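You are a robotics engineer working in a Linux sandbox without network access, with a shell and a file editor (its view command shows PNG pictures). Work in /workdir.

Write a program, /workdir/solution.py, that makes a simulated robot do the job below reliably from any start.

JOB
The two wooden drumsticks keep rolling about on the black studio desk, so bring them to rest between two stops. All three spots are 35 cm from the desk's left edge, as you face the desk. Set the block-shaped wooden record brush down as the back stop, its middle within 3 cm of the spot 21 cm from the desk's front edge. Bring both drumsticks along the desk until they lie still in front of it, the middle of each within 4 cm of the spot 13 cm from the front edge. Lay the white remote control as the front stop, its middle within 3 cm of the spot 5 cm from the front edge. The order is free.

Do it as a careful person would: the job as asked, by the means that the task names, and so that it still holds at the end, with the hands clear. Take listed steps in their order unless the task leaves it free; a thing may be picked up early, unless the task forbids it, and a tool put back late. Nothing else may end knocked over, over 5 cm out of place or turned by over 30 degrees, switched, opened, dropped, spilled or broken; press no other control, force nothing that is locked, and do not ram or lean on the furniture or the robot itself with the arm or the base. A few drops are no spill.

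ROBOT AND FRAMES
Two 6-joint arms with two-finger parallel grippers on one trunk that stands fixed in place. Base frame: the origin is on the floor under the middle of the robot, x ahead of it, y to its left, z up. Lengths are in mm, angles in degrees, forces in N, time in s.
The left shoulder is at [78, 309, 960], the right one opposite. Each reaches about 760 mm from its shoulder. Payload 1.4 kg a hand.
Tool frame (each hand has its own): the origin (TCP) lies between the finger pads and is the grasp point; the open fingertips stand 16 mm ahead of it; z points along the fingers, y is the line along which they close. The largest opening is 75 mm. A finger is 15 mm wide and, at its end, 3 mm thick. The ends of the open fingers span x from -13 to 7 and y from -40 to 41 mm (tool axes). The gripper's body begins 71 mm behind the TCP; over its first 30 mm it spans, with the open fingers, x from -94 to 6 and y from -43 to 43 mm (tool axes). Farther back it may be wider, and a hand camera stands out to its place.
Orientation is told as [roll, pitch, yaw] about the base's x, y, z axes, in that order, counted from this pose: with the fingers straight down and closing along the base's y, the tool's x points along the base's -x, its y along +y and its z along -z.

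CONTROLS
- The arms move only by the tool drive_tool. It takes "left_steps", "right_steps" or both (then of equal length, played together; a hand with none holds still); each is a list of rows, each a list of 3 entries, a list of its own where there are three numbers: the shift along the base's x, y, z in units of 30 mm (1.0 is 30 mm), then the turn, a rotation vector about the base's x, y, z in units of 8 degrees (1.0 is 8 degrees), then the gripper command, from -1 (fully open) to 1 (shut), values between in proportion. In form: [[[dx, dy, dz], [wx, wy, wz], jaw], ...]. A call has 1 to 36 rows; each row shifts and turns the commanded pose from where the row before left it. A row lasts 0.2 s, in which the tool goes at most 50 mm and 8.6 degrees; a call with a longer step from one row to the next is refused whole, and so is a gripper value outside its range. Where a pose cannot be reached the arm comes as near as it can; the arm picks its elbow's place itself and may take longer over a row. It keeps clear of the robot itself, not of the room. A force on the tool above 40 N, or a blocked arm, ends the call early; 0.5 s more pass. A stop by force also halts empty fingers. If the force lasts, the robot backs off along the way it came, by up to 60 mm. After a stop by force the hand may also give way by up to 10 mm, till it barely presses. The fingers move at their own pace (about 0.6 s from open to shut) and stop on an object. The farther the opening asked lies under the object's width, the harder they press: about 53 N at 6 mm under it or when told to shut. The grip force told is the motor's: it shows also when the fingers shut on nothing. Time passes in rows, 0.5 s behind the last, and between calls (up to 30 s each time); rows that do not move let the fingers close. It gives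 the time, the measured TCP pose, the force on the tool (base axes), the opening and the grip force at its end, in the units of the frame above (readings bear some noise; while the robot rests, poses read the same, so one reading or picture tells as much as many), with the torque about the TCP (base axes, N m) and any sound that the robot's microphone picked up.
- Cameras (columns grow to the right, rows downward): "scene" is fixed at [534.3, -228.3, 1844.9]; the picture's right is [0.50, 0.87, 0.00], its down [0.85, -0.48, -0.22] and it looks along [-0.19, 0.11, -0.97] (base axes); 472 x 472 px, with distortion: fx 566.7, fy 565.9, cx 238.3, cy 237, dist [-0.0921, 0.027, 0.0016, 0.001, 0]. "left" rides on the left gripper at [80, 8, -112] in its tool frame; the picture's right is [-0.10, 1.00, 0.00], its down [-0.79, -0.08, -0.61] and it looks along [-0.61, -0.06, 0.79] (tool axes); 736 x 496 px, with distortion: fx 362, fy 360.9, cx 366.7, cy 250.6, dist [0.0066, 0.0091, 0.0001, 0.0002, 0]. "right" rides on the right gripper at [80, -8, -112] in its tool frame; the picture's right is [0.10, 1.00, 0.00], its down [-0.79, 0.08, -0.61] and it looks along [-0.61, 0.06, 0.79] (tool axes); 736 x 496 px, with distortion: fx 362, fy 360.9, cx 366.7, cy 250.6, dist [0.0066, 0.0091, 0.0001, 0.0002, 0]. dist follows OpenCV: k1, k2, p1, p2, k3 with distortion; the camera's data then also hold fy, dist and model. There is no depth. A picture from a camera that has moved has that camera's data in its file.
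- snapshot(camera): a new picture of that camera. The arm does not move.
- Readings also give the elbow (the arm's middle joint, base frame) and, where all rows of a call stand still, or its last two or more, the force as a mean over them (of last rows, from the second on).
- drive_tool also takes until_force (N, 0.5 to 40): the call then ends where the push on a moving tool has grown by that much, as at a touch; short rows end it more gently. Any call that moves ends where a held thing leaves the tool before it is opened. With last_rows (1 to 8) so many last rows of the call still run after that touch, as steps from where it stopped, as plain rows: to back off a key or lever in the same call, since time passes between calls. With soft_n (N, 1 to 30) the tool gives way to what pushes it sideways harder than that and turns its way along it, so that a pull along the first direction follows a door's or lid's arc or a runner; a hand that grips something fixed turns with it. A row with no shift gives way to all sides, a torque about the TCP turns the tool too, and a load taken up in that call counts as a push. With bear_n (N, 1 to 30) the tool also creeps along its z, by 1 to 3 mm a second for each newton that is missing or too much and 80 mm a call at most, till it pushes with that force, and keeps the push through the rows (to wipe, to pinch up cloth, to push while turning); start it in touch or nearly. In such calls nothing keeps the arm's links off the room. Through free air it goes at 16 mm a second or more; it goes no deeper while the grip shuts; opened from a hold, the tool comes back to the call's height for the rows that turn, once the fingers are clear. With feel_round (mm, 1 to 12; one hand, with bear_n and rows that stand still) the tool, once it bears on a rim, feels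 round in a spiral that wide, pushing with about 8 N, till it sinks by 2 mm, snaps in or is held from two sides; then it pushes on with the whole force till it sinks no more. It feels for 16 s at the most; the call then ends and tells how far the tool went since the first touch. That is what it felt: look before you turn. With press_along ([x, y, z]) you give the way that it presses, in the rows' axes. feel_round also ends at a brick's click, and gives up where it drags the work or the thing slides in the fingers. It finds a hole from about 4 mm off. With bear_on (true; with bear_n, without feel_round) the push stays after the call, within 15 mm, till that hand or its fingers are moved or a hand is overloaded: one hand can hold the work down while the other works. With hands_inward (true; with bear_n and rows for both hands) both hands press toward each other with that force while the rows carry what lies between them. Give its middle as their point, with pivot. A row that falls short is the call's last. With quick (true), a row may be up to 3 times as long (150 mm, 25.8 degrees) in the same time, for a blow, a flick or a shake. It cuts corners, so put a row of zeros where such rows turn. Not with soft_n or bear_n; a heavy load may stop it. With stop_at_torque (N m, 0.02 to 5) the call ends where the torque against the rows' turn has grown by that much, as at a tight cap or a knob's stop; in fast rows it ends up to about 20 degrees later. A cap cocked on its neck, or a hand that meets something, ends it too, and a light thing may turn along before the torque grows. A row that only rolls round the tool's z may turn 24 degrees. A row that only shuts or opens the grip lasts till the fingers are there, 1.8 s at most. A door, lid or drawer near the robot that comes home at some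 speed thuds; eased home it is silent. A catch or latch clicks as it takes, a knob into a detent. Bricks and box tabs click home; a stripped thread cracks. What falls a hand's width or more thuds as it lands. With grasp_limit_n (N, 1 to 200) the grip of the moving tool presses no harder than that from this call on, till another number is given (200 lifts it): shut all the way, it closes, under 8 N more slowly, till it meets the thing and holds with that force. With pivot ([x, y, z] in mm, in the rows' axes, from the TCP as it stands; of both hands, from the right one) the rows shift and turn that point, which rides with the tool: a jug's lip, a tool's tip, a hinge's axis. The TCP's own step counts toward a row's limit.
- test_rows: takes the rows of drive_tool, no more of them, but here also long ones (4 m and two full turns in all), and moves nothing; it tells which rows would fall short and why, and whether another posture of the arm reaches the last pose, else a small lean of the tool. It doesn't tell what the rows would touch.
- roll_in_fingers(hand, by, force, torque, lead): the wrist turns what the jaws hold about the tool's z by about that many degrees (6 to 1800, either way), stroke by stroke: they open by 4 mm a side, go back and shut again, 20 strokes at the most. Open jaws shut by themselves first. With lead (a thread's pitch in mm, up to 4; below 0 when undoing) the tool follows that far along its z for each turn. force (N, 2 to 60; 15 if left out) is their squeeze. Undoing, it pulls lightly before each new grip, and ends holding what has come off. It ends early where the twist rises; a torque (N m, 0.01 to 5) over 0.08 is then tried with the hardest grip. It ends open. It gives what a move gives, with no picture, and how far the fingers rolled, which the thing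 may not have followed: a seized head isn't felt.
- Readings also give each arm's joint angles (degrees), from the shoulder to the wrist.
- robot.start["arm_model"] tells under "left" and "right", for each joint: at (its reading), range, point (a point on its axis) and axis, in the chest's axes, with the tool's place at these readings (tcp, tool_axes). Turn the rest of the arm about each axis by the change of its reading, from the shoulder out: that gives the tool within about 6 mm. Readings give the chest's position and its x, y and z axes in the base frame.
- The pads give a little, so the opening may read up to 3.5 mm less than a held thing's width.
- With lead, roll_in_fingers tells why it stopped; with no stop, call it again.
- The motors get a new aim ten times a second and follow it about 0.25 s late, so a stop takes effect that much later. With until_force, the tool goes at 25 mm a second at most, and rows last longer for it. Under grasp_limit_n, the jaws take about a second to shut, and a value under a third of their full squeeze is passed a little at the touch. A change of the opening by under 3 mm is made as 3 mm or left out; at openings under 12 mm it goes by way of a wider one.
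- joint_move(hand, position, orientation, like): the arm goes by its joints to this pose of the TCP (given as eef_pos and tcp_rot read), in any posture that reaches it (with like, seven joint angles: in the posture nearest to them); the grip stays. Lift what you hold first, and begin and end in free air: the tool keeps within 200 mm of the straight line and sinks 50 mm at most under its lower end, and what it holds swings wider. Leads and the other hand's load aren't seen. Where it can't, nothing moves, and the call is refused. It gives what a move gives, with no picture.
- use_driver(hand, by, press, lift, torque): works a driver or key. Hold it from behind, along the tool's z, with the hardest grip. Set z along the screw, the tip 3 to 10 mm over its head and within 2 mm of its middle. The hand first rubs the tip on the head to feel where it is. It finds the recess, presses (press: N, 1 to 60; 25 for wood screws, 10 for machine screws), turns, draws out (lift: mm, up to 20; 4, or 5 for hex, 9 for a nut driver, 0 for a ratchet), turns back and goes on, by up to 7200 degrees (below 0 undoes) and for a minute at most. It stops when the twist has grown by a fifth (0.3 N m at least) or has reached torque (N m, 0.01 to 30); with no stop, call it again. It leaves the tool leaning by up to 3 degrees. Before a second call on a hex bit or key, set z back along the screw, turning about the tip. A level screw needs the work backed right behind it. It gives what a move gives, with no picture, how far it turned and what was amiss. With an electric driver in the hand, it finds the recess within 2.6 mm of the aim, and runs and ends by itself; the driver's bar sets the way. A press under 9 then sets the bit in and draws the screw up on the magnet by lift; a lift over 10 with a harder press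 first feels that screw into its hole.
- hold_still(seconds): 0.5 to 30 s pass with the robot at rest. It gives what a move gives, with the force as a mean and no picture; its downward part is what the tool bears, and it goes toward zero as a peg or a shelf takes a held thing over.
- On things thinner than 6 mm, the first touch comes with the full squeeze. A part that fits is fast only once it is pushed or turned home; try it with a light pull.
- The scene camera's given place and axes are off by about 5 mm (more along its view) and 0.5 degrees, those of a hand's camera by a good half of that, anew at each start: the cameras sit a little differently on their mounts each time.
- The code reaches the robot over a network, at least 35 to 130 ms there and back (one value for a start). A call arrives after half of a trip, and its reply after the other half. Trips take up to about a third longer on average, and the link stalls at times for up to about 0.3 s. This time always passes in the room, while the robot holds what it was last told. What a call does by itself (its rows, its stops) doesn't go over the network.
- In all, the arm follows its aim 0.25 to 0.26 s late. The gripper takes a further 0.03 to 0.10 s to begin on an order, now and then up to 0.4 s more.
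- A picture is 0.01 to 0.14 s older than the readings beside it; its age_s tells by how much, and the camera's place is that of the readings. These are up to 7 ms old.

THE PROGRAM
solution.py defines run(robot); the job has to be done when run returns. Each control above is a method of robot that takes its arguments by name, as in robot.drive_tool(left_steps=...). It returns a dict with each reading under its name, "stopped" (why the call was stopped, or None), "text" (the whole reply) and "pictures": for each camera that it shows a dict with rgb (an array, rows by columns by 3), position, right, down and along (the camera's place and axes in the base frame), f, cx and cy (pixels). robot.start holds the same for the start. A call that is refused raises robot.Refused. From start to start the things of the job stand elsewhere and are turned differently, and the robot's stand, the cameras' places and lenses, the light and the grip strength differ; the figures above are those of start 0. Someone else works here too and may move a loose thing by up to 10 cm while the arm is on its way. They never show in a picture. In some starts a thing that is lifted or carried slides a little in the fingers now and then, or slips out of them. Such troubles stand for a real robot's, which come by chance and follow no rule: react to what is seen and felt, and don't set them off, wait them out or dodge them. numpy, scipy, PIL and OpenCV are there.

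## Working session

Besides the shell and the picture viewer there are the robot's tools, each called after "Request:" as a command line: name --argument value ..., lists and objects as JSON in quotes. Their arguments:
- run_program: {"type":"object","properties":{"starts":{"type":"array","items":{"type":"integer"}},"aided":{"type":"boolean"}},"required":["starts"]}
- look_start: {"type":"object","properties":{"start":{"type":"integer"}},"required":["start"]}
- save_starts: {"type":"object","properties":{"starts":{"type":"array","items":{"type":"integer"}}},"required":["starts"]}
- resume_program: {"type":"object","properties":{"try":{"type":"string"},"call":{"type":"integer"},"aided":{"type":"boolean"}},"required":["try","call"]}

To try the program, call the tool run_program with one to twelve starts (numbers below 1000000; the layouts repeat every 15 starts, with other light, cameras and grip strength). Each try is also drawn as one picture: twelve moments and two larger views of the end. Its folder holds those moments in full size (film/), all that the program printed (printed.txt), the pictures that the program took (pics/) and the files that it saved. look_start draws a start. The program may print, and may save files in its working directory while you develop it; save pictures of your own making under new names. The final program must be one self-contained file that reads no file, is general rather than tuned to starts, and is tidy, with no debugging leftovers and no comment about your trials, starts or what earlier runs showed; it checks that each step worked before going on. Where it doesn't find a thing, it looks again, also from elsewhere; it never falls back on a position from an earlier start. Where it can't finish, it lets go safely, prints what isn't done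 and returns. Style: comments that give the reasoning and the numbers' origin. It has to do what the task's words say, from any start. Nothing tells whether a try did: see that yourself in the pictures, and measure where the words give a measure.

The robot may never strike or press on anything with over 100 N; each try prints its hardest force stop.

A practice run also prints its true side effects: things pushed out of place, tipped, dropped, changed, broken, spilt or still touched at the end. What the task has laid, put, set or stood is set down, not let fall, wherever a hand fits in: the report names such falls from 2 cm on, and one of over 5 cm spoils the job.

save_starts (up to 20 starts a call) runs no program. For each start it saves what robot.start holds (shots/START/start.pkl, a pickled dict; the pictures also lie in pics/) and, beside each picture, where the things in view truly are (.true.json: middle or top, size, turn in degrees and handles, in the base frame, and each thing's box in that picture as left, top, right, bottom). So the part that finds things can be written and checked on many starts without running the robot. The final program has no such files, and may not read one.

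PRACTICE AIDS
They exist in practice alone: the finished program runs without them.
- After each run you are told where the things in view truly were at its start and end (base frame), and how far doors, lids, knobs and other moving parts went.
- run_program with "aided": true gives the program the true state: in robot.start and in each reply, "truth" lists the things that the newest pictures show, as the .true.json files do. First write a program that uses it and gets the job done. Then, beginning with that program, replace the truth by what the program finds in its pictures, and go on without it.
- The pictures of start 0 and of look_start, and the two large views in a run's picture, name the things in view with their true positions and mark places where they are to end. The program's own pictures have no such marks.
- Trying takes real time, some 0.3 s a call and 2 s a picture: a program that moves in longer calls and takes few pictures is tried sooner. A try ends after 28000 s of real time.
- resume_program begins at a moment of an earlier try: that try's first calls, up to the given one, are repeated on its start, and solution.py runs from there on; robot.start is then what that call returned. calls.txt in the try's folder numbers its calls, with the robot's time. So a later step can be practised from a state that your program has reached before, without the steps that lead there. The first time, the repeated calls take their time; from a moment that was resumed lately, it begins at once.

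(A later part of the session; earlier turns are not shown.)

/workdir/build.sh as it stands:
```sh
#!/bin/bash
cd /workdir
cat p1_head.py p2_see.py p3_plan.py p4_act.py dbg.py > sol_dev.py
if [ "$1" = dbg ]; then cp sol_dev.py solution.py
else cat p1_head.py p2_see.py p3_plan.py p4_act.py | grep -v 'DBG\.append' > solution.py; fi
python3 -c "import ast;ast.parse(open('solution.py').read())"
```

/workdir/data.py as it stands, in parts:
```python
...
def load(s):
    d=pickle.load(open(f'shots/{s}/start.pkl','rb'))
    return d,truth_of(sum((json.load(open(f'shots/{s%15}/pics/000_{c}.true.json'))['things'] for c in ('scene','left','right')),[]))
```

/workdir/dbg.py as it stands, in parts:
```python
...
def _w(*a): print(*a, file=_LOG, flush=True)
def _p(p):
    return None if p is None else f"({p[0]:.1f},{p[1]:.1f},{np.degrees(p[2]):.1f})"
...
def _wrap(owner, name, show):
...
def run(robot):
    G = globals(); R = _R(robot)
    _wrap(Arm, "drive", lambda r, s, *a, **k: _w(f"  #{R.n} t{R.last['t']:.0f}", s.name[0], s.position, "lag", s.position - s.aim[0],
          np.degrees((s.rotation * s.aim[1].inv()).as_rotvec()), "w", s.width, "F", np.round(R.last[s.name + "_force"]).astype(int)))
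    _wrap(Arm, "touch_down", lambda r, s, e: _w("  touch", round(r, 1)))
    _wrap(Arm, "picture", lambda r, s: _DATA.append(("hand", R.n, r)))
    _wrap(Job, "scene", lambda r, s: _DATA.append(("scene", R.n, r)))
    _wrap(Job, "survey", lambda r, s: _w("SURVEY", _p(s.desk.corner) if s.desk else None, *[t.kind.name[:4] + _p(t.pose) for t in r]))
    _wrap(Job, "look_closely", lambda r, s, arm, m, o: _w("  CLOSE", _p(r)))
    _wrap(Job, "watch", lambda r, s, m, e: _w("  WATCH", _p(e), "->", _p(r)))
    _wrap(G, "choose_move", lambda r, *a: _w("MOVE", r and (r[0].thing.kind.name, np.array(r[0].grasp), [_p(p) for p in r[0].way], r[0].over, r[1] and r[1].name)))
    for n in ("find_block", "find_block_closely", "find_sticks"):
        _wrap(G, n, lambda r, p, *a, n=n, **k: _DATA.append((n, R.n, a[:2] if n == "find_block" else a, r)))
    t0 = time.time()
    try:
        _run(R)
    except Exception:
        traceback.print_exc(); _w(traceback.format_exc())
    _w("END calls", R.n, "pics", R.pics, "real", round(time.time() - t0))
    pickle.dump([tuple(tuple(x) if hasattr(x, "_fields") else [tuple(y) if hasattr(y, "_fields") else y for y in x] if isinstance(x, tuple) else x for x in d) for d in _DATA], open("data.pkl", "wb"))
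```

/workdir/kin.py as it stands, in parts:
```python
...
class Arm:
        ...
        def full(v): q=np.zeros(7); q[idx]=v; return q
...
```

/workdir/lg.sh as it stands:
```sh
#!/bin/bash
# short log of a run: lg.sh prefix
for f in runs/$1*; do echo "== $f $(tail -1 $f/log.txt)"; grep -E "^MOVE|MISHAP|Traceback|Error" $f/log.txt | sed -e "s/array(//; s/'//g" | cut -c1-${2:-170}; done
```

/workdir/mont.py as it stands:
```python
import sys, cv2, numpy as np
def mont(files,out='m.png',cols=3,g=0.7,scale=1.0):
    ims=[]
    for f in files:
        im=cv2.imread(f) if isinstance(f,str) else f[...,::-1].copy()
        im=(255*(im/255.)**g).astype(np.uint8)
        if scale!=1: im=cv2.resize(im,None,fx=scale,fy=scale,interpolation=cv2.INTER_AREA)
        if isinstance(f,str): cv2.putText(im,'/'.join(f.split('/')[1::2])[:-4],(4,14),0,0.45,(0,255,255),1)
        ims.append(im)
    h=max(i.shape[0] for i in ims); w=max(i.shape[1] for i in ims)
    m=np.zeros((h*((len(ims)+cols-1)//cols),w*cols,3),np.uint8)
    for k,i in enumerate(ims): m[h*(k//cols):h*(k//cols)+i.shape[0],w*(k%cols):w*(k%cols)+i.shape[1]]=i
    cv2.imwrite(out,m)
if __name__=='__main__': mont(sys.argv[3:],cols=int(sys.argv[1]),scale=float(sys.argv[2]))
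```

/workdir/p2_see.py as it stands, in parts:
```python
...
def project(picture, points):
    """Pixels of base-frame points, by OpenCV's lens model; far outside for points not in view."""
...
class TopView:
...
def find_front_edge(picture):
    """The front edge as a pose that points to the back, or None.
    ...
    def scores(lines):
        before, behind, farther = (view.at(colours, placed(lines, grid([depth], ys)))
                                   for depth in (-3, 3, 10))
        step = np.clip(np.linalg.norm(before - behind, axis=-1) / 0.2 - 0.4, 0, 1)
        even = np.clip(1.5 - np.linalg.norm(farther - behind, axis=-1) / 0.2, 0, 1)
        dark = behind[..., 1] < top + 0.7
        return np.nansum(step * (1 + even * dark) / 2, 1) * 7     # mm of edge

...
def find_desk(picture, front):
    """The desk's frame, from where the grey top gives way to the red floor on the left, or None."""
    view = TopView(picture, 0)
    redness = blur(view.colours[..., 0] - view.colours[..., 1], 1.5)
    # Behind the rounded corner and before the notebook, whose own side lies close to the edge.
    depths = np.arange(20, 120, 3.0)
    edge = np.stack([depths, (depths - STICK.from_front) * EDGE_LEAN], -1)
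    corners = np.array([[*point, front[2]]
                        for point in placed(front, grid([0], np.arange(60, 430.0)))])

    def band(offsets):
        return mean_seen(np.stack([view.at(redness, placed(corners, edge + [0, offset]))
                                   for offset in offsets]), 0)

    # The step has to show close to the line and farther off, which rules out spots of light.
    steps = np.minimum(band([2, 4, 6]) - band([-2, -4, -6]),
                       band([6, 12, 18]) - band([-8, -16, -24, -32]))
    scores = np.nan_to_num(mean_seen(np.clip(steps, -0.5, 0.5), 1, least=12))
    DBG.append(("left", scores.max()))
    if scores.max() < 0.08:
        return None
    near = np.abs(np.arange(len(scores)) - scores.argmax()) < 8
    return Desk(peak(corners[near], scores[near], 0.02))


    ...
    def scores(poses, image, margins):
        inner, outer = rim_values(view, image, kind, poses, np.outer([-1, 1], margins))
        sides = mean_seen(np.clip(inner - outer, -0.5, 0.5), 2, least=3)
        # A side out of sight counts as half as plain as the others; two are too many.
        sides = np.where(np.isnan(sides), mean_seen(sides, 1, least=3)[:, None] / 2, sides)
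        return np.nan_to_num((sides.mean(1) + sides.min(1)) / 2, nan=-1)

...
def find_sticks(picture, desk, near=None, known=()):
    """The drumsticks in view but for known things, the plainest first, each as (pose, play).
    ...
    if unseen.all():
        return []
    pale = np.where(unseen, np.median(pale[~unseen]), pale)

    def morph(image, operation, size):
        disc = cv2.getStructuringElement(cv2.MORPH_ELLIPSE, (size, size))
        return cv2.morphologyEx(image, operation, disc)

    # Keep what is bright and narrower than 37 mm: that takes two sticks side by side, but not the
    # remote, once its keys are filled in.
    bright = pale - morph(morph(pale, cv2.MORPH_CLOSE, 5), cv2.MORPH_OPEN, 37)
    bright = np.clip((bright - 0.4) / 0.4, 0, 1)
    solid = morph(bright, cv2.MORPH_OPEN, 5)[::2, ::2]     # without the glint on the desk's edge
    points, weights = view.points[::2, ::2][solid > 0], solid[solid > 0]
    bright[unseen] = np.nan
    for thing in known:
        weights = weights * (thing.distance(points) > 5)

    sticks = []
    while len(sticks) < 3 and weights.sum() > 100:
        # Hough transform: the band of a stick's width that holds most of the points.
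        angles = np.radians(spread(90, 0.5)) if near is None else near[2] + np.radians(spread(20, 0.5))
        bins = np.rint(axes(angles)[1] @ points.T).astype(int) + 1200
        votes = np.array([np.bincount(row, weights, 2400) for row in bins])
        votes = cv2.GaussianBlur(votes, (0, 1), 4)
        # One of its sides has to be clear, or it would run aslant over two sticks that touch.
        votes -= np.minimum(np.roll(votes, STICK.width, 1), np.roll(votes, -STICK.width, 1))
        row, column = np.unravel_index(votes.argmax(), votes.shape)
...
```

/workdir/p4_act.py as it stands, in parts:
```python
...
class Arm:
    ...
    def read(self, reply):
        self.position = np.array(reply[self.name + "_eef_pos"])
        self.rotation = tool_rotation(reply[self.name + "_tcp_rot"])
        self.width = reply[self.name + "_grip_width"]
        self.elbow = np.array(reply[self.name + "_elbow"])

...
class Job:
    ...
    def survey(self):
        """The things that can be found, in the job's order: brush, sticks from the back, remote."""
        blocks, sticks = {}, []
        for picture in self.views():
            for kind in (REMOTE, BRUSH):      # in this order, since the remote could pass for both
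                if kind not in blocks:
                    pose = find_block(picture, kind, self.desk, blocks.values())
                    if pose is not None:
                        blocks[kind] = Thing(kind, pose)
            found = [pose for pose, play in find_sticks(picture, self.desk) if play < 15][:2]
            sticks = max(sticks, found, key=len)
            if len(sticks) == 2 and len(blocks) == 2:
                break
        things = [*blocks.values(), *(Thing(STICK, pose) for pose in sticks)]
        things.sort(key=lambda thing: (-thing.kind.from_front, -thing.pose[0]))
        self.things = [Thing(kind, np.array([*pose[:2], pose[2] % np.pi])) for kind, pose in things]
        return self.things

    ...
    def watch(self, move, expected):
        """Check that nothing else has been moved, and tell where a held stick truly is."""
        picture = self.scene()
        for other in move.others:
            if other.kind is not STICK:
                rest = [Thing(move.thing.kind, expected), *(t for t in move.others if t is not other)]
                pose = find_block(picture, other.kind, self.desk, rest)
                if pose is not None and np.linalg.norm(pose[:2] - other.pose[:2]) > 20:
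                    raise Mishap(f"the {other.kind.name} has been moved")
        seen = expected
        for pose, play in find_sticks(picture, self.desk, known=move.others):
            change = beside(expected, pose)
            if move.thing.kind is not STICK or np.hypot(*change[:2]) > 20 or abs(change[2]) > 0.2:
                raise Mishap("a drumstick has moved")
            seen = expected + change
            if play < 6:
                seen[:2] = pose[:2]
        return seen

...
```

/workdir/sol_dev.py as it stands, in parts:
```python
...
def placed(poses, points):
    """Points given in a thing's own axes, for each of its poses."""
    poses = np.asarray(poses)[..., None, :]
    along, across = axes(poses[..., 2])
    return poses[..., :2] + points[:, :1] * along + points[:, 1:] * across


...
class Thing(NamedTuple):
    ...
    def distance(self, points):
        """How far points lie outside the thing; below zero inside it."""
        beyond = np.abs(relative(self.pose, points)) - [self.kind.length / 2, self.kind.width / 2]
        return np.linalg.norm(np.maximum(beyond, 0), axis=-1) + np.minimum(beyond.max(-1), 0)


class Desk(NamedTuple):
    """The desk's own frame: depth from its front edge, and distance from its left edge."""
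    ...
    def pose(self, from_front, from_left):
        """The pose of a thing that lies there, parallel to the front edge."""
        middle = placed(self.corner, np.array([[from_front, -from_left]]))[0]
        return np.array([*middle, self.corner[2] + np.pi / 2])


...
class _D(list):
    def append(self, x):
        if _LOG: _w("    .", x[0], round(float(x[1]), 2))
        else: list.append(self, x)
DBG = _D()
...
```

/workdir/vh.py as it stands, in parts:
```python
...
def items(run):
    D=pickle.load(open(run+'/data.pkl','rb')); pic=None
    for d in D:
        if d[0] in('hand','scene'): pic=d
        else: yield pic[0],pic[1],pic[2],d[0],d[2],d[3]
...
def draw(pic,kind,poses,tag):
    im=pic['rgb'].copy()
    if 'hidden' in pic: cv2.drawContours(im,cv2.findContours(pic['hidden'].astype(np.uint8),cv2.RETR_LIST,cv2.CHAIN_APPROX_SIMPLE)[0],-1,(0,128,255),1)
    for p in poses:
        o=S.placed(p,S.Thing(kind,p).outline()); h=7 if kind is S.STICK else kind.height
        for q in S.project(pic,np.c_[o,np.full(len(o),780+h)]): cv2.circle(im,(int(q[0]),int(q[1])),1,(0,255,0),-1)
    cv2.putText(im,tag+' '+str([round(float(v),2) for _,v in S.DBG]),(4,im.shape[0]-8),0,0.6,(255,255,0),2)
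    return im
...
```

```bash
cd /workdir && cat > t_x.py <<'E'
import glob,numpy as np,cv2,sol_dev as S
from vh import items,draw; from mont import mont
out=[]
for run in sorted(glob.glob('runs/01[0-3]*')):
    cam,c,pic,fn,a,r=next(x for x in items(run) if x[3]=='find_sticks'); f=S.find_front_edge(pic); S.DBG.clear(); S.find_desk(pic,f); out.append(round(float(S.DBG[-1][1]),2))
print(sorted(out))
ims=[]
for run,n in (('011_start138',52),('011_start128',48),('010_start124',44),('013_start187',32)):
    cam,c,pic,fn,a,r=next(x for x in items('runs/'+run) if x[3]=='find_sticks' and x[1]==n); S.DBG.clear()
    F=S.find_sticks(pic,S.Desk(*a[0])); print(F); ims.append(draw(pic,S.STICK,[p for p,_ in F],run[9:]))
mont(ims,cols=2,scale=1.5,g=0.7)
E
python3 t_x.py
```

```text
[0.26, 0.27, 0.27, 0.32, 0.33, 0.33, 0.33, 0.35, 0.37, 0.39, 0.39, 0.4, 0.4, 0.4, 0.41, 0.42, 0.42, 0.42, 0.43, 0.47, 0.47, 0.47, 0.47, 0.47, 0.48, 0.49, 0.5]
[(array([426.3, -36.9,  -1.6]), np.float64(4.0)), (array([ 384.9, -280.5,   -1.6]), np.float64(2.5))]
[(array([384.4, -92.7,   1.6]), np.float64(43.0)), (array([ 426.5, -138. ,   -1.5]), np.float64(14.5))]
[(array([422.9, -95.5,  -1.5]), np.float64(11.5)), (array([ 381.9, -105.4,    1.5]), np.float64(14.0))]
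[(array([ 372.4, -286.8,   -1.6]), np.float64(3.0)), (array([ 455.4, -328.1,    1.5]), np.float64(11.0))]
```

View /workdir/m.png

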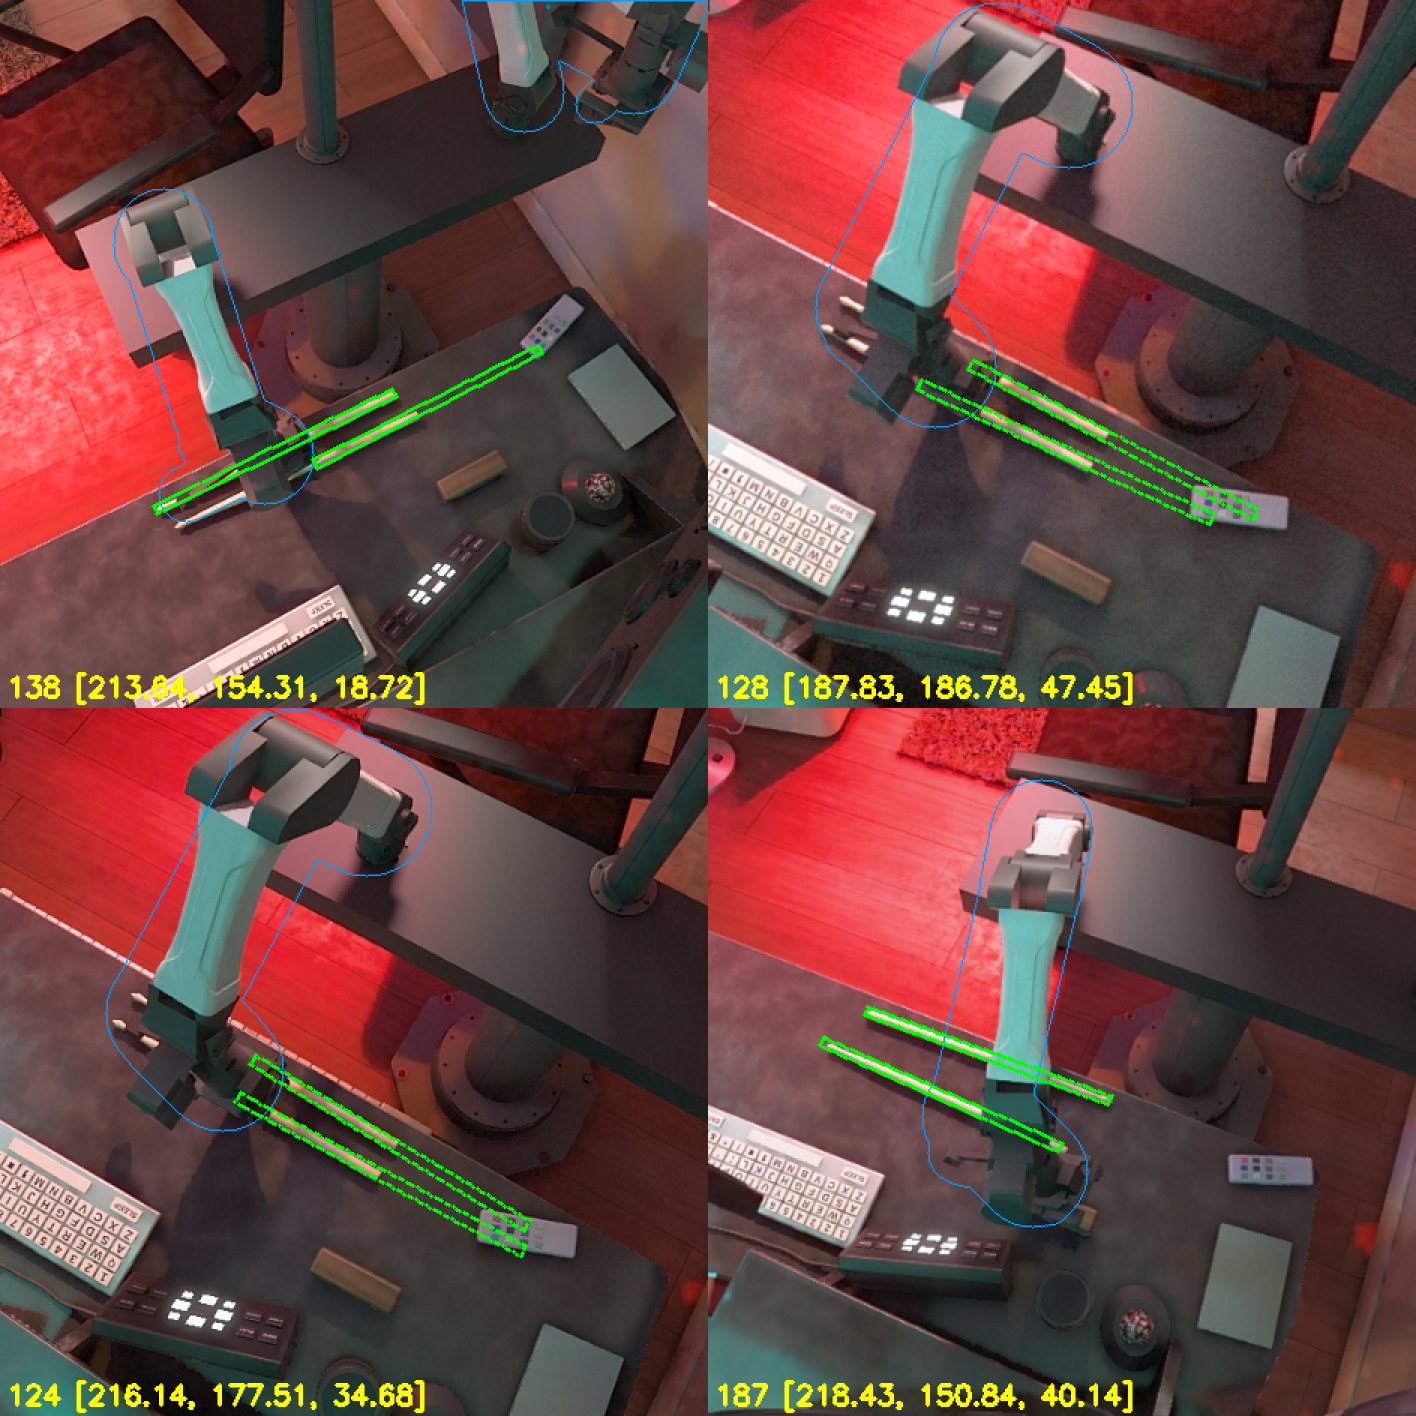

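```bash
cd /workdir && python3 - <<'E'
s=open('p2_see.py').read()
old=s[s.index("    # Keep what is bright and narrower"):s.index("    sticks = []\n")]
new='''    # Keep what is bright and narrower than the remote: that takes two sticks side by side.
    bright = pale - morph(morph(pale, cv2.MORPH_CLOSE, 5), cv2.MORPH_OPEN, 37)
    bright = np.clip((bright - 0.4) / 0.4, 0, 1)
    for thing in known:
        bright[thing.distance(view.points) < 5] = 0
    solid = morph(bright, cv2.MORPH_OPEN, 5)[::2, ::2]     # without the glint on the desk's edge
    points, weights = view.points[::2, ::2][solid > 0], solid[solid > 0]
    bright[unseen] = np.nan

'''
s=s.replace(old,new).replace("if scores.max() < 0.08:","if scores.max() < 0.14:")
open('p2_see.py','w').write(s)
s=open('p4_act.py').read()
s=s.replace('''            found = [pose for pose, play in find_sticks(picture, self.desk) if play < 15][:2]
            sticks = max(sticks, found, key=len)
''','''            found = find_sticks(picture, self.desk, known=blocks.values())
            sticks = max(sticks, [pose for pose, play in found if play < 15][:2], key=len)
''')
s=s.replace('''            if play < 6:
                seen[:2] = pose[:2]
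''','''            if play < 6 and np.linalg.norm(pose[:2] - expected[:2]) < 40:
                seen[:2] = pose[:2]
''')
open('p4_act.py','w').write(s)
s=open('dbg.py').read()
s=s.replace('''    _wrap(Job, "look_closely"''','''    _wrap(Job, "measure_desk", lambda r, s: _w("DESK", _p(r.corner)))
    _wrap(Job, "look_closely"''')
open('dbg.py','w').write(s)
E
./build.sh dbg
```

```text
(no output)
```

Request:
run_program --starts '[248,289,214,266,280]' --aided true

```text
start 248: the program ran to its end; ended at 225 s after 125 calls; force stops 0; side effects: none; picture: runs/020_start248/film.png
truly, at the start (base frame, mm): velvet brush middle [494.0, -72.0, 795.0], turned -90.0 degrees; studio desk top [490.0, -520.0, 780.0], turned -90.0 degrees; drumstick middle [430.0, -292.0, 787.0], turned -90.0 degrees; drumstick middle [385.0, -292.0, 787.0], turned -90.0 degrees; remote control middle [388.0, 96.0, 787.0], turned -160.0 degrees; remote control brightness two key middle [385.0, 71.0, 794.0], slid to -0.0 (shut 0.0, open 1.0); remote control pink key middle [391.0, 54.0, 794.0], slid to -0.0 (shut 0.0, open 1.0); remote control brightness five key middle [379.0, 88.0, 794.0], slid to -0.0 (shut 0.0, open 1.0); remote control brightness eight key middle [372.0, 105.0, 794.0], slid to -0.0 (shut 0.0, open 1.0); remote control brightness one key middle [396.0, 75.0, 794.0], slid to -0.0 (shut 0.0, open 1.0); remote control blue key middle [402.0, 58.0, 794.0], slid to -0.0 (shut 0.0, open 1.0); remote control brightness four key middle [389.0, 92.0, 794.0], slid to -0.0 (shut 0.0, open 1.0); remote control brightness seven key middle [383.0, 109.0, 794.0], slid to -0.0 (shut 0.0, open 1.0); remote control white key middle [406.0, 79.0,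 794.0], slid to -0.0 (shut 0.0, open 1.0); remote control teal key middle [412.0, 62.0, 794.0], slid to -0.0 (shut 0.0, open 1.0); remote control brightness three key middle [400.0, 96.0, 794.0], slid to -0.0 (shut 0.0, open 1.0)
truly, at the end (base frame, mm): velvet brush middle [552.0, -49.0, 795.0], turned -90.0 degrees; studio desk top [490.0, -520.0, 780.0], turned -90.0 degrees; drumstick middle [495.0, -51.0, 787.0], turned -90.0 degrees; drumstick middle [463.0, -49.0, 787.0], turned -91.0 degrees; remote control middle [394.0, -61.0, 787.0], turned -179.0 degrees; music keyboard low g key middle [376.0, -415.0, 643.0], turned to -0.0 degrees (shut 0.0, open 4.0); music keyboard low a key middle [376.0, -439.0, 643.0], turned to -0.0 degrees (shut 0.0, open 4.0); music keyboard low f key middle [383.0, -390.0, 643.0], turned to -0.0 degrees (shut 0.0, open 4.0); music keyboard low d key middle [376.0, -345.0, 643.0], turned to -0.0 degrees (shut 0.0, open 4.0); music keyboard low e key middle [383.0, -370.0, 643.0], turned to -0.0 degrees (shut 0.0, open 4.0); music keyboard low b key middle [383.0, -464.0, 643.0], turned to -0.0 degrees (shut 0.0, open 4.0); music keyboard middle c key middle [383.0, -484.0, 643.0], turned to -0.0 degrees (shut 0.0, open 4.0); music keyboard middle d key middle [376.0, -509.0, 643.0], turned to -0.0 degrees (shut 0.0, open 4.0); music keyboard low c key middle [383.0, -320.0, 643.0], turned to -0.0 degrees (shut 0.0, open 4.0); remote control pink key middle [383.0, -101.0, 794.0], slid to -0.0 (shut 0.0, open 1.0); music keyboard low f sharp key middle [415.0, -403.0, 649.0], turned to -0.0 degrees (shut 0.0, open 4.0)
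truly, parts that move: remote control brightness two key slides from 0 (shut) to 1 (open) mm: -0 at the start, -0 to -0 on the way, -0 at the end; remote control pink key slides from 0 (shut) to 1 (open) mm: -0 at the start, -0 to -0 on the way, -0 at the end; remote control brightness five key slides from 0 (shut) to 1 (open) mm: -0 at the start, -0 to -0 on the way, -0 at the end; remote control brightness eight key slides from 0 (shut) to 1 (open) mm: -0 at the start, -0 to -0 on the way, -0 at the end; remote control brightness one key slides from 0 (shut) to 1 (open) mm: -0 at the start, -0 to -0 on the way, -0 at the end; remote control blue key slides from 0 (shut) to 1 (open) mm: -0 at the start, -0 to -0 on the way, -0 at the end; remote control brightness four key slides from 0 (shut) to 1 (open) mm: -0 at the start, -0 to -0 on the way, -0 at the end; remote control brightness seven key slides from 0 (shut) to 1 (open) mm: -0 at the start, -0 to -0 on the way, -0 at the end
Done: record brush 12 mm from its spot.
Done: drumstick 13 mm from its spot.
Done: drumstick 20 mm from its spot.
Done: remote control 13 mm from its spot.

start 289: the program ran to its end; ended at 218 s after 130 calls; force stops 0; side effects: none; picture: runs/020_start289/film.png
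truly, at the start (base frame, mm): velvet brush middle [493.0, -56.0, 795.0], turned -90.0 degrees; studio desk top [490.0, -520.0, 780.0], turned -90.0 degrees; drumstick middle [430.0, -293.0, 787.0], turned -90.0 degrees; drumstick middle [385.0, -293.0, 787.0], turned -90.0 degrees; remote control middle [400.0, 101.0, 787.0], turned -160.0 degrees; remote control brightness eight key middle [384.0, 110.0, 794.0], slid to -0.0 (shut 0.0, open 1.0); remote control brightness five key middle [391.0, 93.0, 794.0], slid to -0.0 (shut 0.0, open 1.0); remote control brightness seven key middle [395.0, 114.0, 794.0], slid to -0.0 (shut 0.0, open 1.0); remote control brightness two key middle [397.0, 76.0, 794.0], slid to -0.0 (shut 0.0, open 1.0); remote control brightness four key middle [401.0, 97.0, 794.0], slid to -0.0 (shut 0.0, open 1.0); remote control brightness six key middle [406.0, 118.0, 794.0], slid to -0.0 (shut 0.0, open 1.0); remote control brightness one key middle [408.0, 80.0, 794.0], slid to -0.0 (shut 0.0, open 1.0); remote control pink key middle [403.0, 59.0, 794.0], slid to -0.0 (shut 0.0, open 1.0); remote control brightness three key middle [412.0, 101.0, 794.0], slid to -0.0 (shut 0.0, open 1.0); remote control white key middle [418.0, 84.0, 794.0], slid to -0.0 (shut 0.0, open 1.0); remote control blue key middle [414.0, 63.0, 794.0], slid to -0.0 (shut 0.0, open 1.0)
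truly, at the end (base frame, mm): velvet brush middle [556.0, -49.0, 795.0], turned -89.0 degrees; studio desk top [490.0, -520.0, 780.0], turned -90.0 degrees; drumstick middle [498.0, -58.0, 787.0], turned -90.0 degrees; drumstick middle [461.0, -57.0, 787.0], turned -90.0 degrees; remote control middle [401.0, -53.0, 787.0], turned -180.0 degrees; music keyboard low g key middle [376.0, -415.0, 643.0], turned to -0.0 degrees (shut 0.0, open 4.0); music keyboard low a key middle [376.0, -439.0, 643.0], turned to -0.0 degrees (shut 0.0, open 4.0); music keyboard low d key middle [376.0, -345.0, 643.0], turned to -0.0 degrees (shut 0.0, open 4.0); music keyboard low f key middle [383.0, -390.0, 643.0], turned to -0.0 degrees (shut 0.0, open 4.0); music keyboard low e key middle [383.0, -370.0, 643.0], turned to -0.0 degrees (shut 0.0, open 4.0); music keyboard low b key middle [383.0, -464.0, 643.0], turned to -0.0 degrees (shut 0.0, open 4.0); music keyboard low c key middle [383.0, -320.0, 643.0], turned to -0.0 degrees (shut 0.0, open 4.0); music keyboard middle c key middle [383.0, -484.0, 643.0], turned to -0.0 degrees (shut 0.0, open 4.0); music keyboard middle d key middle [376.0, -509.0, 643.0], turned to -0.0 degrees (shut 0.0, open 4.0); music keyboard lowest b key middle [383.0, -299.0, 643.0], turned to -0.0 degrees (shut 0.0, open 4.0); music keyboard low f sharp key middle [415.0, -404.0, 649.0], turned to -0.0 degrees (shut 0.0, open 4.0)
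truly, parts that move: remote control brightness eight key slides from 0 (shut) to 1 (open) mm: -0 at the start, -0 to -0 on the way, -0 at the end; remote control brightness five key slides from 0 (shut) to 1 (open) mm: -0 at the start, -0 to -0 on the way, -0 at the end; remote control brightness seven key slides from 0 (shut) to 1 (open) mm: -0 at the start, -0 to -0 on the way, -0 at the end; remote control brightness two key slides from 0 (shut) to 1 (open) mm: -0 at the start, -0 to -0 on the way, -0 at the end; remote control brightness four key slides from 0 (shut) to 1 (open) mm: -0 at the start, -0 to -0 on the way, -0 at the end; remote control brightness six key slides from 0 (shut) to 1 (open) mm: -0 at the start, -0 to -0 on the way, -0 at the end; remote control brightness one key slides from 0 (shut) to 1 (open) mm: -0 at the start, -0 to -0 on the way, -0 at the end; remote control pink key slides from 0 (shut) to 1 (open) mm: -0 at the start, -0 to -0 on the way, -0 at the end
Done: record brush 10 mm from its spot.
Done: drumstick 14 mm from its spot.
Done: drumstick 23 mm from its spot.
Done: remote control 3 mm from its spot.

start 214: the program ran to its end; ended at 248 s after 153 calls; force stops 0; side effects: none; picture: runs/020_start214/film.png
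truly, at the start (base frame, mm): velvet brush middle [493.0, -56.0, 795.0], turned -90.0 degrees; studio desk top [490.0, -520.0, 780.0], turned -90.0 degrees; drumstick middle [430.0, -293.0, 787.0], turned -90.0 degrees; drumstick middle [385.0, -293.0, 787.0], turned -90.0 degrees; remote control middle [400.0, 101.0, 787.0], turned -160.0 degrees; remote control brightness eight key middle [384.0, 110.0, 794.0], slid to -0.0 (shut 0.0, open 1.0); remote control brightness five key middle [391.0, 93.0, 794.0], slid to -0.0 (shut 0.0, open 1.0); remote control brightness two key middle [397.0, 76.0, 794.0], slid to -0.0 (shut 0.0, open 1.0); remote control pink key middle [403.0, 59.0, 794.0], slid to -0.0 (shut 0.0, open 1.0); remote control brightness seven key middle [395.0, 114.0, 794.0], slid to -0.0 (shut 0.0, open 1.0); remote control brightness four key middle [401.0, 97.0, 794.0], slid to -0.0 (shut 0.0, open 1.0); remote control brightness one key middle [408.0, 80.0, 794.0], slid to -0.0 (shut 0.0, open 1.0); remote control blue key middle [414.0, 63.0, 794.0], slid to -0.0 (shut 0.0, open 1.0); remote control brightness six key middle [406.0, 118.0, 794.0], slid to -0.0 (shut 0.0, open 1.0); remote control brightness three key middle [412.0, 101.0, 794.0], slid to -0.0 (shut 0.0, open 1.0); remote control white key middle [418.0, 84.0, 794.0], slid to -0.0 (shut 0.0, open 1.0)
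truly, at the end (base frame, mm): velvet brush middle [555.0, -59.0, 795.0], turned -89.0 degrees; studio desk top [490.0, -520.0, 780.0], turned -90.0 degrees; drumstick middle [492.0, -65.0, 787.0], turned -90.0 degrees; drumstick middle [460.0, -65.0, 787.0], turned -90.0 degrees; remote control middle [402.0, -58.0, 787.0], turned -179.0 degrees; music keyboard low g key middle [376.0, -415.0, 643.0], turned to -0.0 degrees (shut 0.0, open 4.0); music keyboard low a key middle [376.0, -439.0, 643.0], turned to -0.0 degrees (shut 0.0, open 4.0); music keyboard low d key middle [376.0, -345.0, 643.0], turned to -0.0 degrees (shut 0.0, open 4.0); music keyboard low f key middle [383.0, -390.0, 643.0], turned to -0.0 degrees (shut 0.0, open 4.0); music keyboard low e key middle [383.0, -370.0, 643.0], turned to -0.0 degrees (shut 0.0, open 4.0); music keyboard low b key middle [383.0, -464.0, 643.0], turned to -0.0 degrees (shut 0.0, open 4.0); music keyboard low c key middle [383.0, -320.0, 643.0], turned to -0.0 degrees (shut 0.0, open 4.0); remote control pink key middle [391.0, -99.0, 794.0], slid to -0.0 (shut 0.0, open 1.0); music keyboard middle c key middle [383.0, -484.0, 643.0], turned to -0.0 degrees (shut 0.0, open 4.0); music keyboard lowest b key middle [383.0, -299.0, 643.0], turned to -0.0 degrees (shut 0.0, open 4.0); music keyboard middle d key middle [376.0, -509.0, 643.0], turned to -0.0 degrees (shut 0.0, open 4.0)
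truly, parts that move: remote control brightness eight key slides from 0 (shut) to 1 (open) mm: -0 at the start, -0 to -0 on the way, -0 at the end; remote control brightness five key slides from 0 (shut) to 1 (open) mm: -0 at the start, -0 to -0 on the way, -0 at the end; remote control brightness two key slides from 0 (shut) to 1 (open) mm: -0 at the start, -0 to -0 on the way, -0 at the end; remote control pink key slides from 0 (shut) to 1 (open) mm: -0 at the start, -0 to -0 on the way, -0 at the end; remote control brightness seven key slides from 0 (shut) to 1 (open) mm: -0 at the start, -0 to -0 on the way, -0 at the end; remote control brightness four key slides from 0 (shut) to 1 (open) mm: -0 at the start, -0 to -0 on the way, -0 at the end; remote control brightness one key slides from 0 (shut) to 1 (open) mm: -0 at the start, -0 to -0 on the way, -0 at the end; remote control blue key slides from 0 (shut) to 1 (open) mm: -0 at the start, -0 to -0 on the way, -0 at the end
Done: record brush 9 mm from its spot.
Done: drumstick 8 mm from its spot.
Done: drumstick 24 mm from its spot.
Done: remote control 4 mm from its spot.

start 266: the program ran to its end; ended at 251 s after 150 calls; force stops 0; side effects: none; picture: runs/020_start266/film.png
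truly, at the start (base frame, mm): velvet brush middle [513.0, 72.0, 795.0], turned -90.0 degrees; studio desk top [490.0, -520.0, 780.0], turned -90.0 degrees; drumstick middle [430.0, -293.0, 787.0], turned -90.0 degrees; drumstick middle [366.0, -239.0, 787.0], turned 93.0 degrees; remote control middle [378.0, 178.0, 787.0], turned -160.0 degrees; remote control brightness seven key middle [373.0, 191.0, 794.0], slid to -0.0 (shut 0.0, open 1.0); remote control brightness six key middle [384.0, 195.0, 794.0], slid to -0.0 (shut 0.0, open 1.0); remote control brightness eight key middle [362.0, 187.0, 794.0], slid to -0.0 (shut 0.0, open 1.0); remote control brightness four key middle [379.0, 174.0, 794.0], slid to -0.0 (shut 0.0, open 1.0); remote control brightness three key middle [390.0, 178.0, 794.0], slid to -0.0 (shut 0.0, open 1.0); remote control brightness five key middle [369.0, 170.0, 794.0], slid to -0.0 (shut 0.0, open 1.0); remote control brightness one key middle [386.0, 157.0, 794.0], slid to -0.0 (shut 0.0, open 1.0); remote control white key middle [396.0, 161.0, 794.0], slid to -0.0 (shut 0.0, open 1.0); remote control brightness two key middle [375.0, 153.0, 794.0], slid to -0.0 (shut 0.0, open 1.0); remote control blue key middle [392.0, 140.0, 794.0], slid to -0.0 (shut 0.0, open 1.0); remote control teal key middle [403.0, 144.0, 794.0], slid to -0.0 (shut 0.0, open 1.0)
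truly, at the end (base frame, mm): velvet brush middle [543.0, -55.0, 795.0], turned -88.0 degrees; studio desk top [490.0, -520.0, 780.0], turned -90.0 degrees; drumstick middle [479.0, -51.0, 787.0], turned -90.0 degrees; drumstick middle [448.0, -49.0, 787.0], turned 91.0 degrees; remote control middle [389.0, -57.0, 787.0], turned -180.0 degrees; music keyboard low g key middle [376.0, -415.0, 643.0], turned to -0.0 degrees (shut 0.0, open 4.0); music keyboard low a key middle [376.0, -439.0, 643.0], turned to -0.0 degrees (shut 0.0, open 4.0); music keyboard low d key middle [376.0, -345.0, 643.0], turned to -0.0 degrees (shut 0.0, open 4.0); music keyboard low f key middle [383.0, -390.0, 643.0], turned to -0.0 degrees (shut 0.0, open 4.0); music keyboard low e key middle [383.0, -370.0, 643.0], turned to -0.0 degrees (shut 0.0, open 4.0); music keyboard low b key middle [383.0, -464.0, 643.0], turned to -0.0 degrees (shut 0.0, open 4.0); remote control pink key middle [378.0, -97.0, 794.0], slid to -0.0 (shut 0.0, open 1.0); music keyboard low c key middle [383.0, -320.0, 643.0], turned to -0.0 degrees (shut 0.0, open 4.0); music keyboard middle c key middle [383.0, -484.0, 643.0], turned to -0.0 degrees (shut 0.0, open 4.0); music keyboard middle d key middle [376.0, -509.0, 643.0], turned to -0.0 degrees (shut 0.0, open 4.0); music keyboard lowest b key middle [383.0, -299.0, 643.0], turned to -0.0 degrees (shut 0.0, open 4.0)
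truly, parts that move: remote control brightness seven key slides from 0 (shut) to 1 (open) mm: -0 at the start, -0 to -0 on the way, -0 at the end; remote control brightness six key slides from 0 (shut) to 1 (open) mm: -0 at the start, -0 to -0 on the way, -0 at the end; remote control brightness eight key slides from 0 (shut) to 1 (open) mm: -0 at the start, -0 to -0 on the way, -0 at the end; remote control brightness four key slides from 0 (shut) to 1 (open) mm: -0 at the start, -0 to -0 on the way, -0 at the end; remote control brightness three key slides from 0 (shut) to 1 (open) mm: -0 at the start, -0 to -0 on the way, -0 at the end; remote control brightness five key slides from 0 (shut) to 1 (open) mm: -0 at the start, -0 to -0 on the way, -0 at the end; remote control brightness one key slides from 0 (shut) to 1 (open) mm: -0 at the start, -0 to -0 on the way, -0 at the end; remote control white key slides from 0 (shut) to 1 (open) mm: -0 at the start, -0 to -0 on the way, -0 at the end
Done: record brush 20 mm from its spot.
Done: drumstick 5 mm from its spot.
Done: drumstick 34 mm from its spot.
Done: remote control 14 mm from its spot.

start 280: the program ran to its end; ended at 264 s after 155 calls; force stops 0; side effects: none; picture: runs/020_start280/film.png
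truly, at the start (base frame, mm): velvet brush middle [373.0, -40.0, 795.0], turned -90.0 degrees; studio desk top [490.0, -570.0, 780.0], turned -90.0 degrees; drumstick middle [430.0, -343.0, 787.0], turned -90.0 degrees; drumstick middle [383.0, -336.0, 787.0], turned -95.0 degrees; remote control middle [417.0, 120.0, 787.0], turned -160.0 degrees; remote control brightness two key middle [414.0, 95.0, 794.0], slid to -0.0 (shut 0.0, open 1.0); remote control brightness five key middle [408.0, 112.0, 794.0], slid to -0.0 (shut 0.0, open 1.0); remote control pink key middle [420.0, 78.0, 794.0], slid to -0.0 (shut 0.0, open 1.0); remote control brightness eight key middle [401.0, 129.0, 794.0], slid to -0.0 (shut 0.0, open 1.0); remote control brightness one key middle [425.0, 99.0, 794.0], slid to -0.0 (shut 0.0, open 1.0); remote control brightness four key middle [418.0, 116.0, 794.0], slid to -0.0 (shut 0.0, open 1.0); remote control blue key middle [431.0, 82.0, 794.0], slid to -0.0 (shut 0.0, open 1.0); remote control brightness seven key middle [412.0, 133.0, 794.0], slid to -0.0 (shut 0.0, open 1.0); remote control white key middle [435.0, 103.0, 794.0], slid to -0.0 (shut 0.0, open 1.0); remote control brightness three key middle [429.0, 120.0, 794.0], slid to -0.0 (shut 0.0, open 1.0); remote control teal key middle [442.0, 86.0, 794.0], slid to -0.0 (shut 0.0, open 1.0)
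truly, at the end (base frame, mm): velvet brush middle [561.0, -99.0, 795.0], turned -91.0 degrees; studio desk top [490.0, -570.0, 780.0], turned -90.0 degrees; drumstick middle [491.0, -105.0, 787.0], turned -90.0 degrees; drumstick middle [458.0, -104.0, 787.0], turned -90.0 degrees; remote control middle [396.0, -102.0, 787.0], turned -180.0 degrees; remote control pink key middle [385.0, -142.0, 794.0], slid to -0.0 (shut 0.0, open 1.0); remote control blue key middle [396.0, -142.0, 794.0], slid to -0.0 (shut 0.0, open 1.0); remote control brightness two key middle [385.0, -124.0, 794.0], slid to -0.0 (shut 0.0, open 1.0); remote control teal key middle [408.0, -142.0, 794.0], slid to -0.0 (shut 0.0, open 1.0); music keyboard low d key middle [376.0, -395.0, 643.0], turned to -0.0 degrees (shut 0.0, open 4.0); remote control brightness one key middle [396.0, -124.0, 794.0], slid to -0.0 (shut 0.0, open 1.0); music keyboard low e key middle [383.0, -420.0, 643.0], turned to -0.0 degrees (shut 0.0, open 4.0); music keyboard low c key middle [383.0, -370.0, 643.0], turned to -0.0 degrees (shut 0.0, open 4.0); music keyboard low g key middle [376.0, -465.0, 643.0], turned to -0.0 degrees (shut 0.0, open 4.0); music keyboard low f key middle [383.0, -440.0, 643.0], turned to -0.0 degrees (shut 0.0, open 4.0); music keyboard lowest a key middle [376.0, -324.0, 643.0], turned to -0.0 degrees (shut 0.0, open 4.0)
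truly, parts that move: remote control brightness two key slides from 0 (shut) to 1 (open) mm: -0 at the start, -0 to -0 on the way, -0 at the end; remote control brightness five key slides from 0 (shut) to 1 (open) mm: -0 at the start, -0 to -0 on the way, -0 at the end; remote control pink key slides from 0 (shut) to 1 (open) mm: -0 at the start, -0 to -0 on the way, -0 at the end; remote control brightness eight key slides from 0 (shut) to 1 (open) mm: -0 at the start, -0 to -0 on the way, -0 at the end; remote control brightness one key slides from 0 (shut) to 1 (open) mm: -0 at the start, -0 to -0 on the way, -0 at the end; remote control brightness four key slides from 0 (shut) to 1 (open) mm: -0 at the start, -0 to -0 on the way, -0 at the end; remote control blue key slides from 0 (shut) to 1 (open) mm: -0 at the start, -0 to -0 on the way, -0 at the end; remote control brightness seven key slides from 0 (shut) to 1 (open) mm: -0 at the start, -0 to -0 on the way, -0 at the end
Done: record brush 5 mm from its spot.
Done: drumstick 8 mm from its spot.
Done: drumstick 25 mm from its spot.
Done: remote control 7 mm from its spot.
```

```bash
cd /workdir; ./lg.sh 020 150; for s in 248 289; do sed -n '1,/^SURVEY/p' runs/020_start$s/log.txt | cut -c1-160 | grep -v "#"; done; python3 - <<'E'
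import pickle,sol_dev as S,numpy as np; from mont import mont; import cv2
ims=[]
for s in (248,289):
    D=pickle.load(open(f'runs/020_start{s}/data.pkl','rb')); p=next(d[2] for d in D if d[0]=='hand'); sc=next(d[2] for d in D if d[0]=='scene')
    desk=S.find_desk(p,S.find_front_edge(sc)); print(desk.corner); im=p['rgb'].copy()
    dep=np.arange(20,120,6.); o=S.placed(desk.corner,np.c_[dep,(dep-130)*0.11])
    for q in S.project(p,np.c_[o,np.full(len(o),780)]): cv2.circle(im,(int(q[0]),int(q[1])),1,(0,255,0),-1)
    ims.append(im)
mont(ims,cols=2)
E
```

```text
== runs/020_start214 END calls 153 pics 41 real 245
MOVE (record brush, [  -1., -180.,   20.,    0.,    0.]), [(493.9,-57.3,90.6), (557.0,-62.4,90.4)], 0.0, None)
MOVE (drumstick, [ -1.,   0., -20.,   0.,   0.]), [(430.8,-291.0,89.9), (430.5,-241.0,89.9), (495.2,-240.6,90.4), (494.0,-62.8,90.4)], 0.0, None)
MOVE (drumstick, [ -1.,   0., -12.,   0.,   0.]), [(384.8,-291.0,89.9), (384.1,-191.0,89.9), (460.8,-190.5,90.4), (460.0,-63.1,90.4)], 0.0, None)
MOVE (remote control, [   1., -180.,  -20.,    0.,    0.]), [(401.1,98.9,110.0), (397.0,-63.5,90.4)], 0.0, None)
MOVE (remote control, [-1.,  0., -8.,  0.,  0.]), [(409.7,-62.2,88.8), (397.0,-63.5,90.4)], 0.0, None)
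MOVE None
== runs/020_start248 END calls 125 pics 37 real 222
MOVE (record brush, [  -1., -180.,   20.,    0.,    0.]), [(491.0,-71.2,90.4), (553.5,-52.3,90.0)], 0.0, None)
MOVE (drumstick, [ -1.,   0., -20.,   0.,   0.]), [(426.4,-291.2,89.5), (426.4,-191.2,89.5), (490.5,-191.3,90.0), (490.5,-52.3,90.0)], 0.0, None)
MOVE (drumstick, [ -1.,   0., -16.,   0.,   0.]), [(380.5,-291.8,89.5), (380.5,-291.8,89.5), (456.4,-291.9,90.0), (456.5,-52.3,90.0)], 0.0, None)
MOVE (remote control, [   1., -180.,  -20.,    0.,    0.]), [(386.5,97.5,110.0), (393.5,-52.2,90.0)], 0.0, None)
MOVE None
== runs/020_start266 END calls 150 pics 43 real 246
MOVE (record brush, [ -1.,   0., -32.,   0.,  -7.]), [(518.5,78.0,90.2), (553.9,-48.1,90.6)], 0.0, None)
MOVE (drumstick, [ -1.,   0., -20.,   0.,   0.]), [(437.4,-288.2,90.3), (437.4,-288.2,90.3), (493.3,-287.6,90.6), (490.9,-48.8,90.6)], 0.0, None)
MOVE (drumstick, [ -1.,   0., -20.,   0.,   0.]), [(478.9,-46.5,90.3), (478.9,-46.5,90.3), (490.8,-46.4,90.6), (490.9,-48.8,90.6)], 0.0, None)
MOVE (drumstick, [  -1.,    0.,    0., -100.,    0.]), [(372.8,-236.2,93.5), (372.3,-186.2,93.5), (458.3,-185.3,90.6), (456.9,-49.1,90.6)], 0.0, None)
MOVE (remote control, [   1., -180.,  -20.,    0.,    0.]), [(383.9,183.2,110.4), (393.9,-49.8,90.6)], 0.0, None)
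MOVE None
== runs/020_start280 END calls 155 pics 44 real 278
MOVE (record brush, [ -1.,   0., -28.,   0.,   0.]), [(367.1,-41.8,90.1), (552.3,-104.2,90.5)], 0.0, None)
MOVE (drumstick, [ -1.,   0., -12.,   0.,   0.]), [(427.0,-344.7,89.7), (427.0,-344.7,89.7), (491.2,-344.2,90.5), (489.4,-104.7,90.5)], 0.0, None)
MOVE (remote control, [   1., -180.,   -8.,    0.,    0.]), [(412.7,119.3,110.4), (398.2,37.1,90.5)], 0.0, drumstick)
MOVE (drumstick, [-1.,  0., -8.,  0.,  0.]), [(378.8,-339.3,85.1), (378.5,-289.3,85.1), (456.8,-288.7,90.5), (455.4,-104.9,90.5)], 0.0, None)
MOVE (remote control, [ -1.,   0., -16.,   0.,   0.]), [(397.0,32.8,90.1), (392.4,-105.4,90.5)], 0.0, None)
MOVE None
== runs/020_start289 END calls 130 pics 38 real 228
MOVE (record brush, [  -1., -180.,   24.,    0.,    0.]), [(487.4,-45.0,90.7), (551.6,-42.7,89.8)], 0.0, None)
MOVE (drumstick, [ -1.,   0., -16., -50.,   0.]), [(422.8,-278.2,89.4), (423.0,-228.2,89.4), (488.1,-228.4,89.8), (488.6,-42.5,89.8)], 0.0, None)
MOVE (drumstick, [ -1.,   0., -16.,   0.,   0.]), [(377.5,-278.3,89.4), (377.8,-178.3,89.4), (454.2,-178.5,89.8), (454.6,-42.4,89.8)], 0.0, None)
MOVE (remote control, [   1., -180.,  -16.,    0.,    0.]), [(396.9,112.9,109.3), (391.6,-42.2,89.8)], 0.0, None)
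MOVE None
    . front 770.82
    . left 0.01
    . left 0.01
    . left 0.26
    . remote control 0.42
    . remote control 0.42
DESK (363.6,297.8,-0.0)
    . remote control 0.43
    . record brush 0.43
    . stick 435.31
    . stick 425.06
    . stick 103.98
    . stick 30.32
SURVEY (363.6,297.8,-0.0) reco(503.7,-71.4,90.2) drum(439.3,-291.3,89.6) drum(393.4,-291.9,89.5) remo(399.4,97.3,109.8)
    . front 796.28
    . left 0.02
    . left 0.0
    . left 0.3
    . remote control 0.42
    . remote control 0.42
DESK (364.8,307.9,-0.2)
    . remote control 0.41
    . record brush 0.45
    . stick 438.6
    . stick 405.97
    . stick 98.93
    . stick 20.08
SURVEY (364.8,307.9,-0.2) reco(502.7,-45.1,90.5) drum(438.3,-278.3,89.4) drum(392.7,-278.4,89.4) remo(412.2,112.9,109.2)
[363.6 291.2  -0. ]
[364.8 287.9  -0. ]
```

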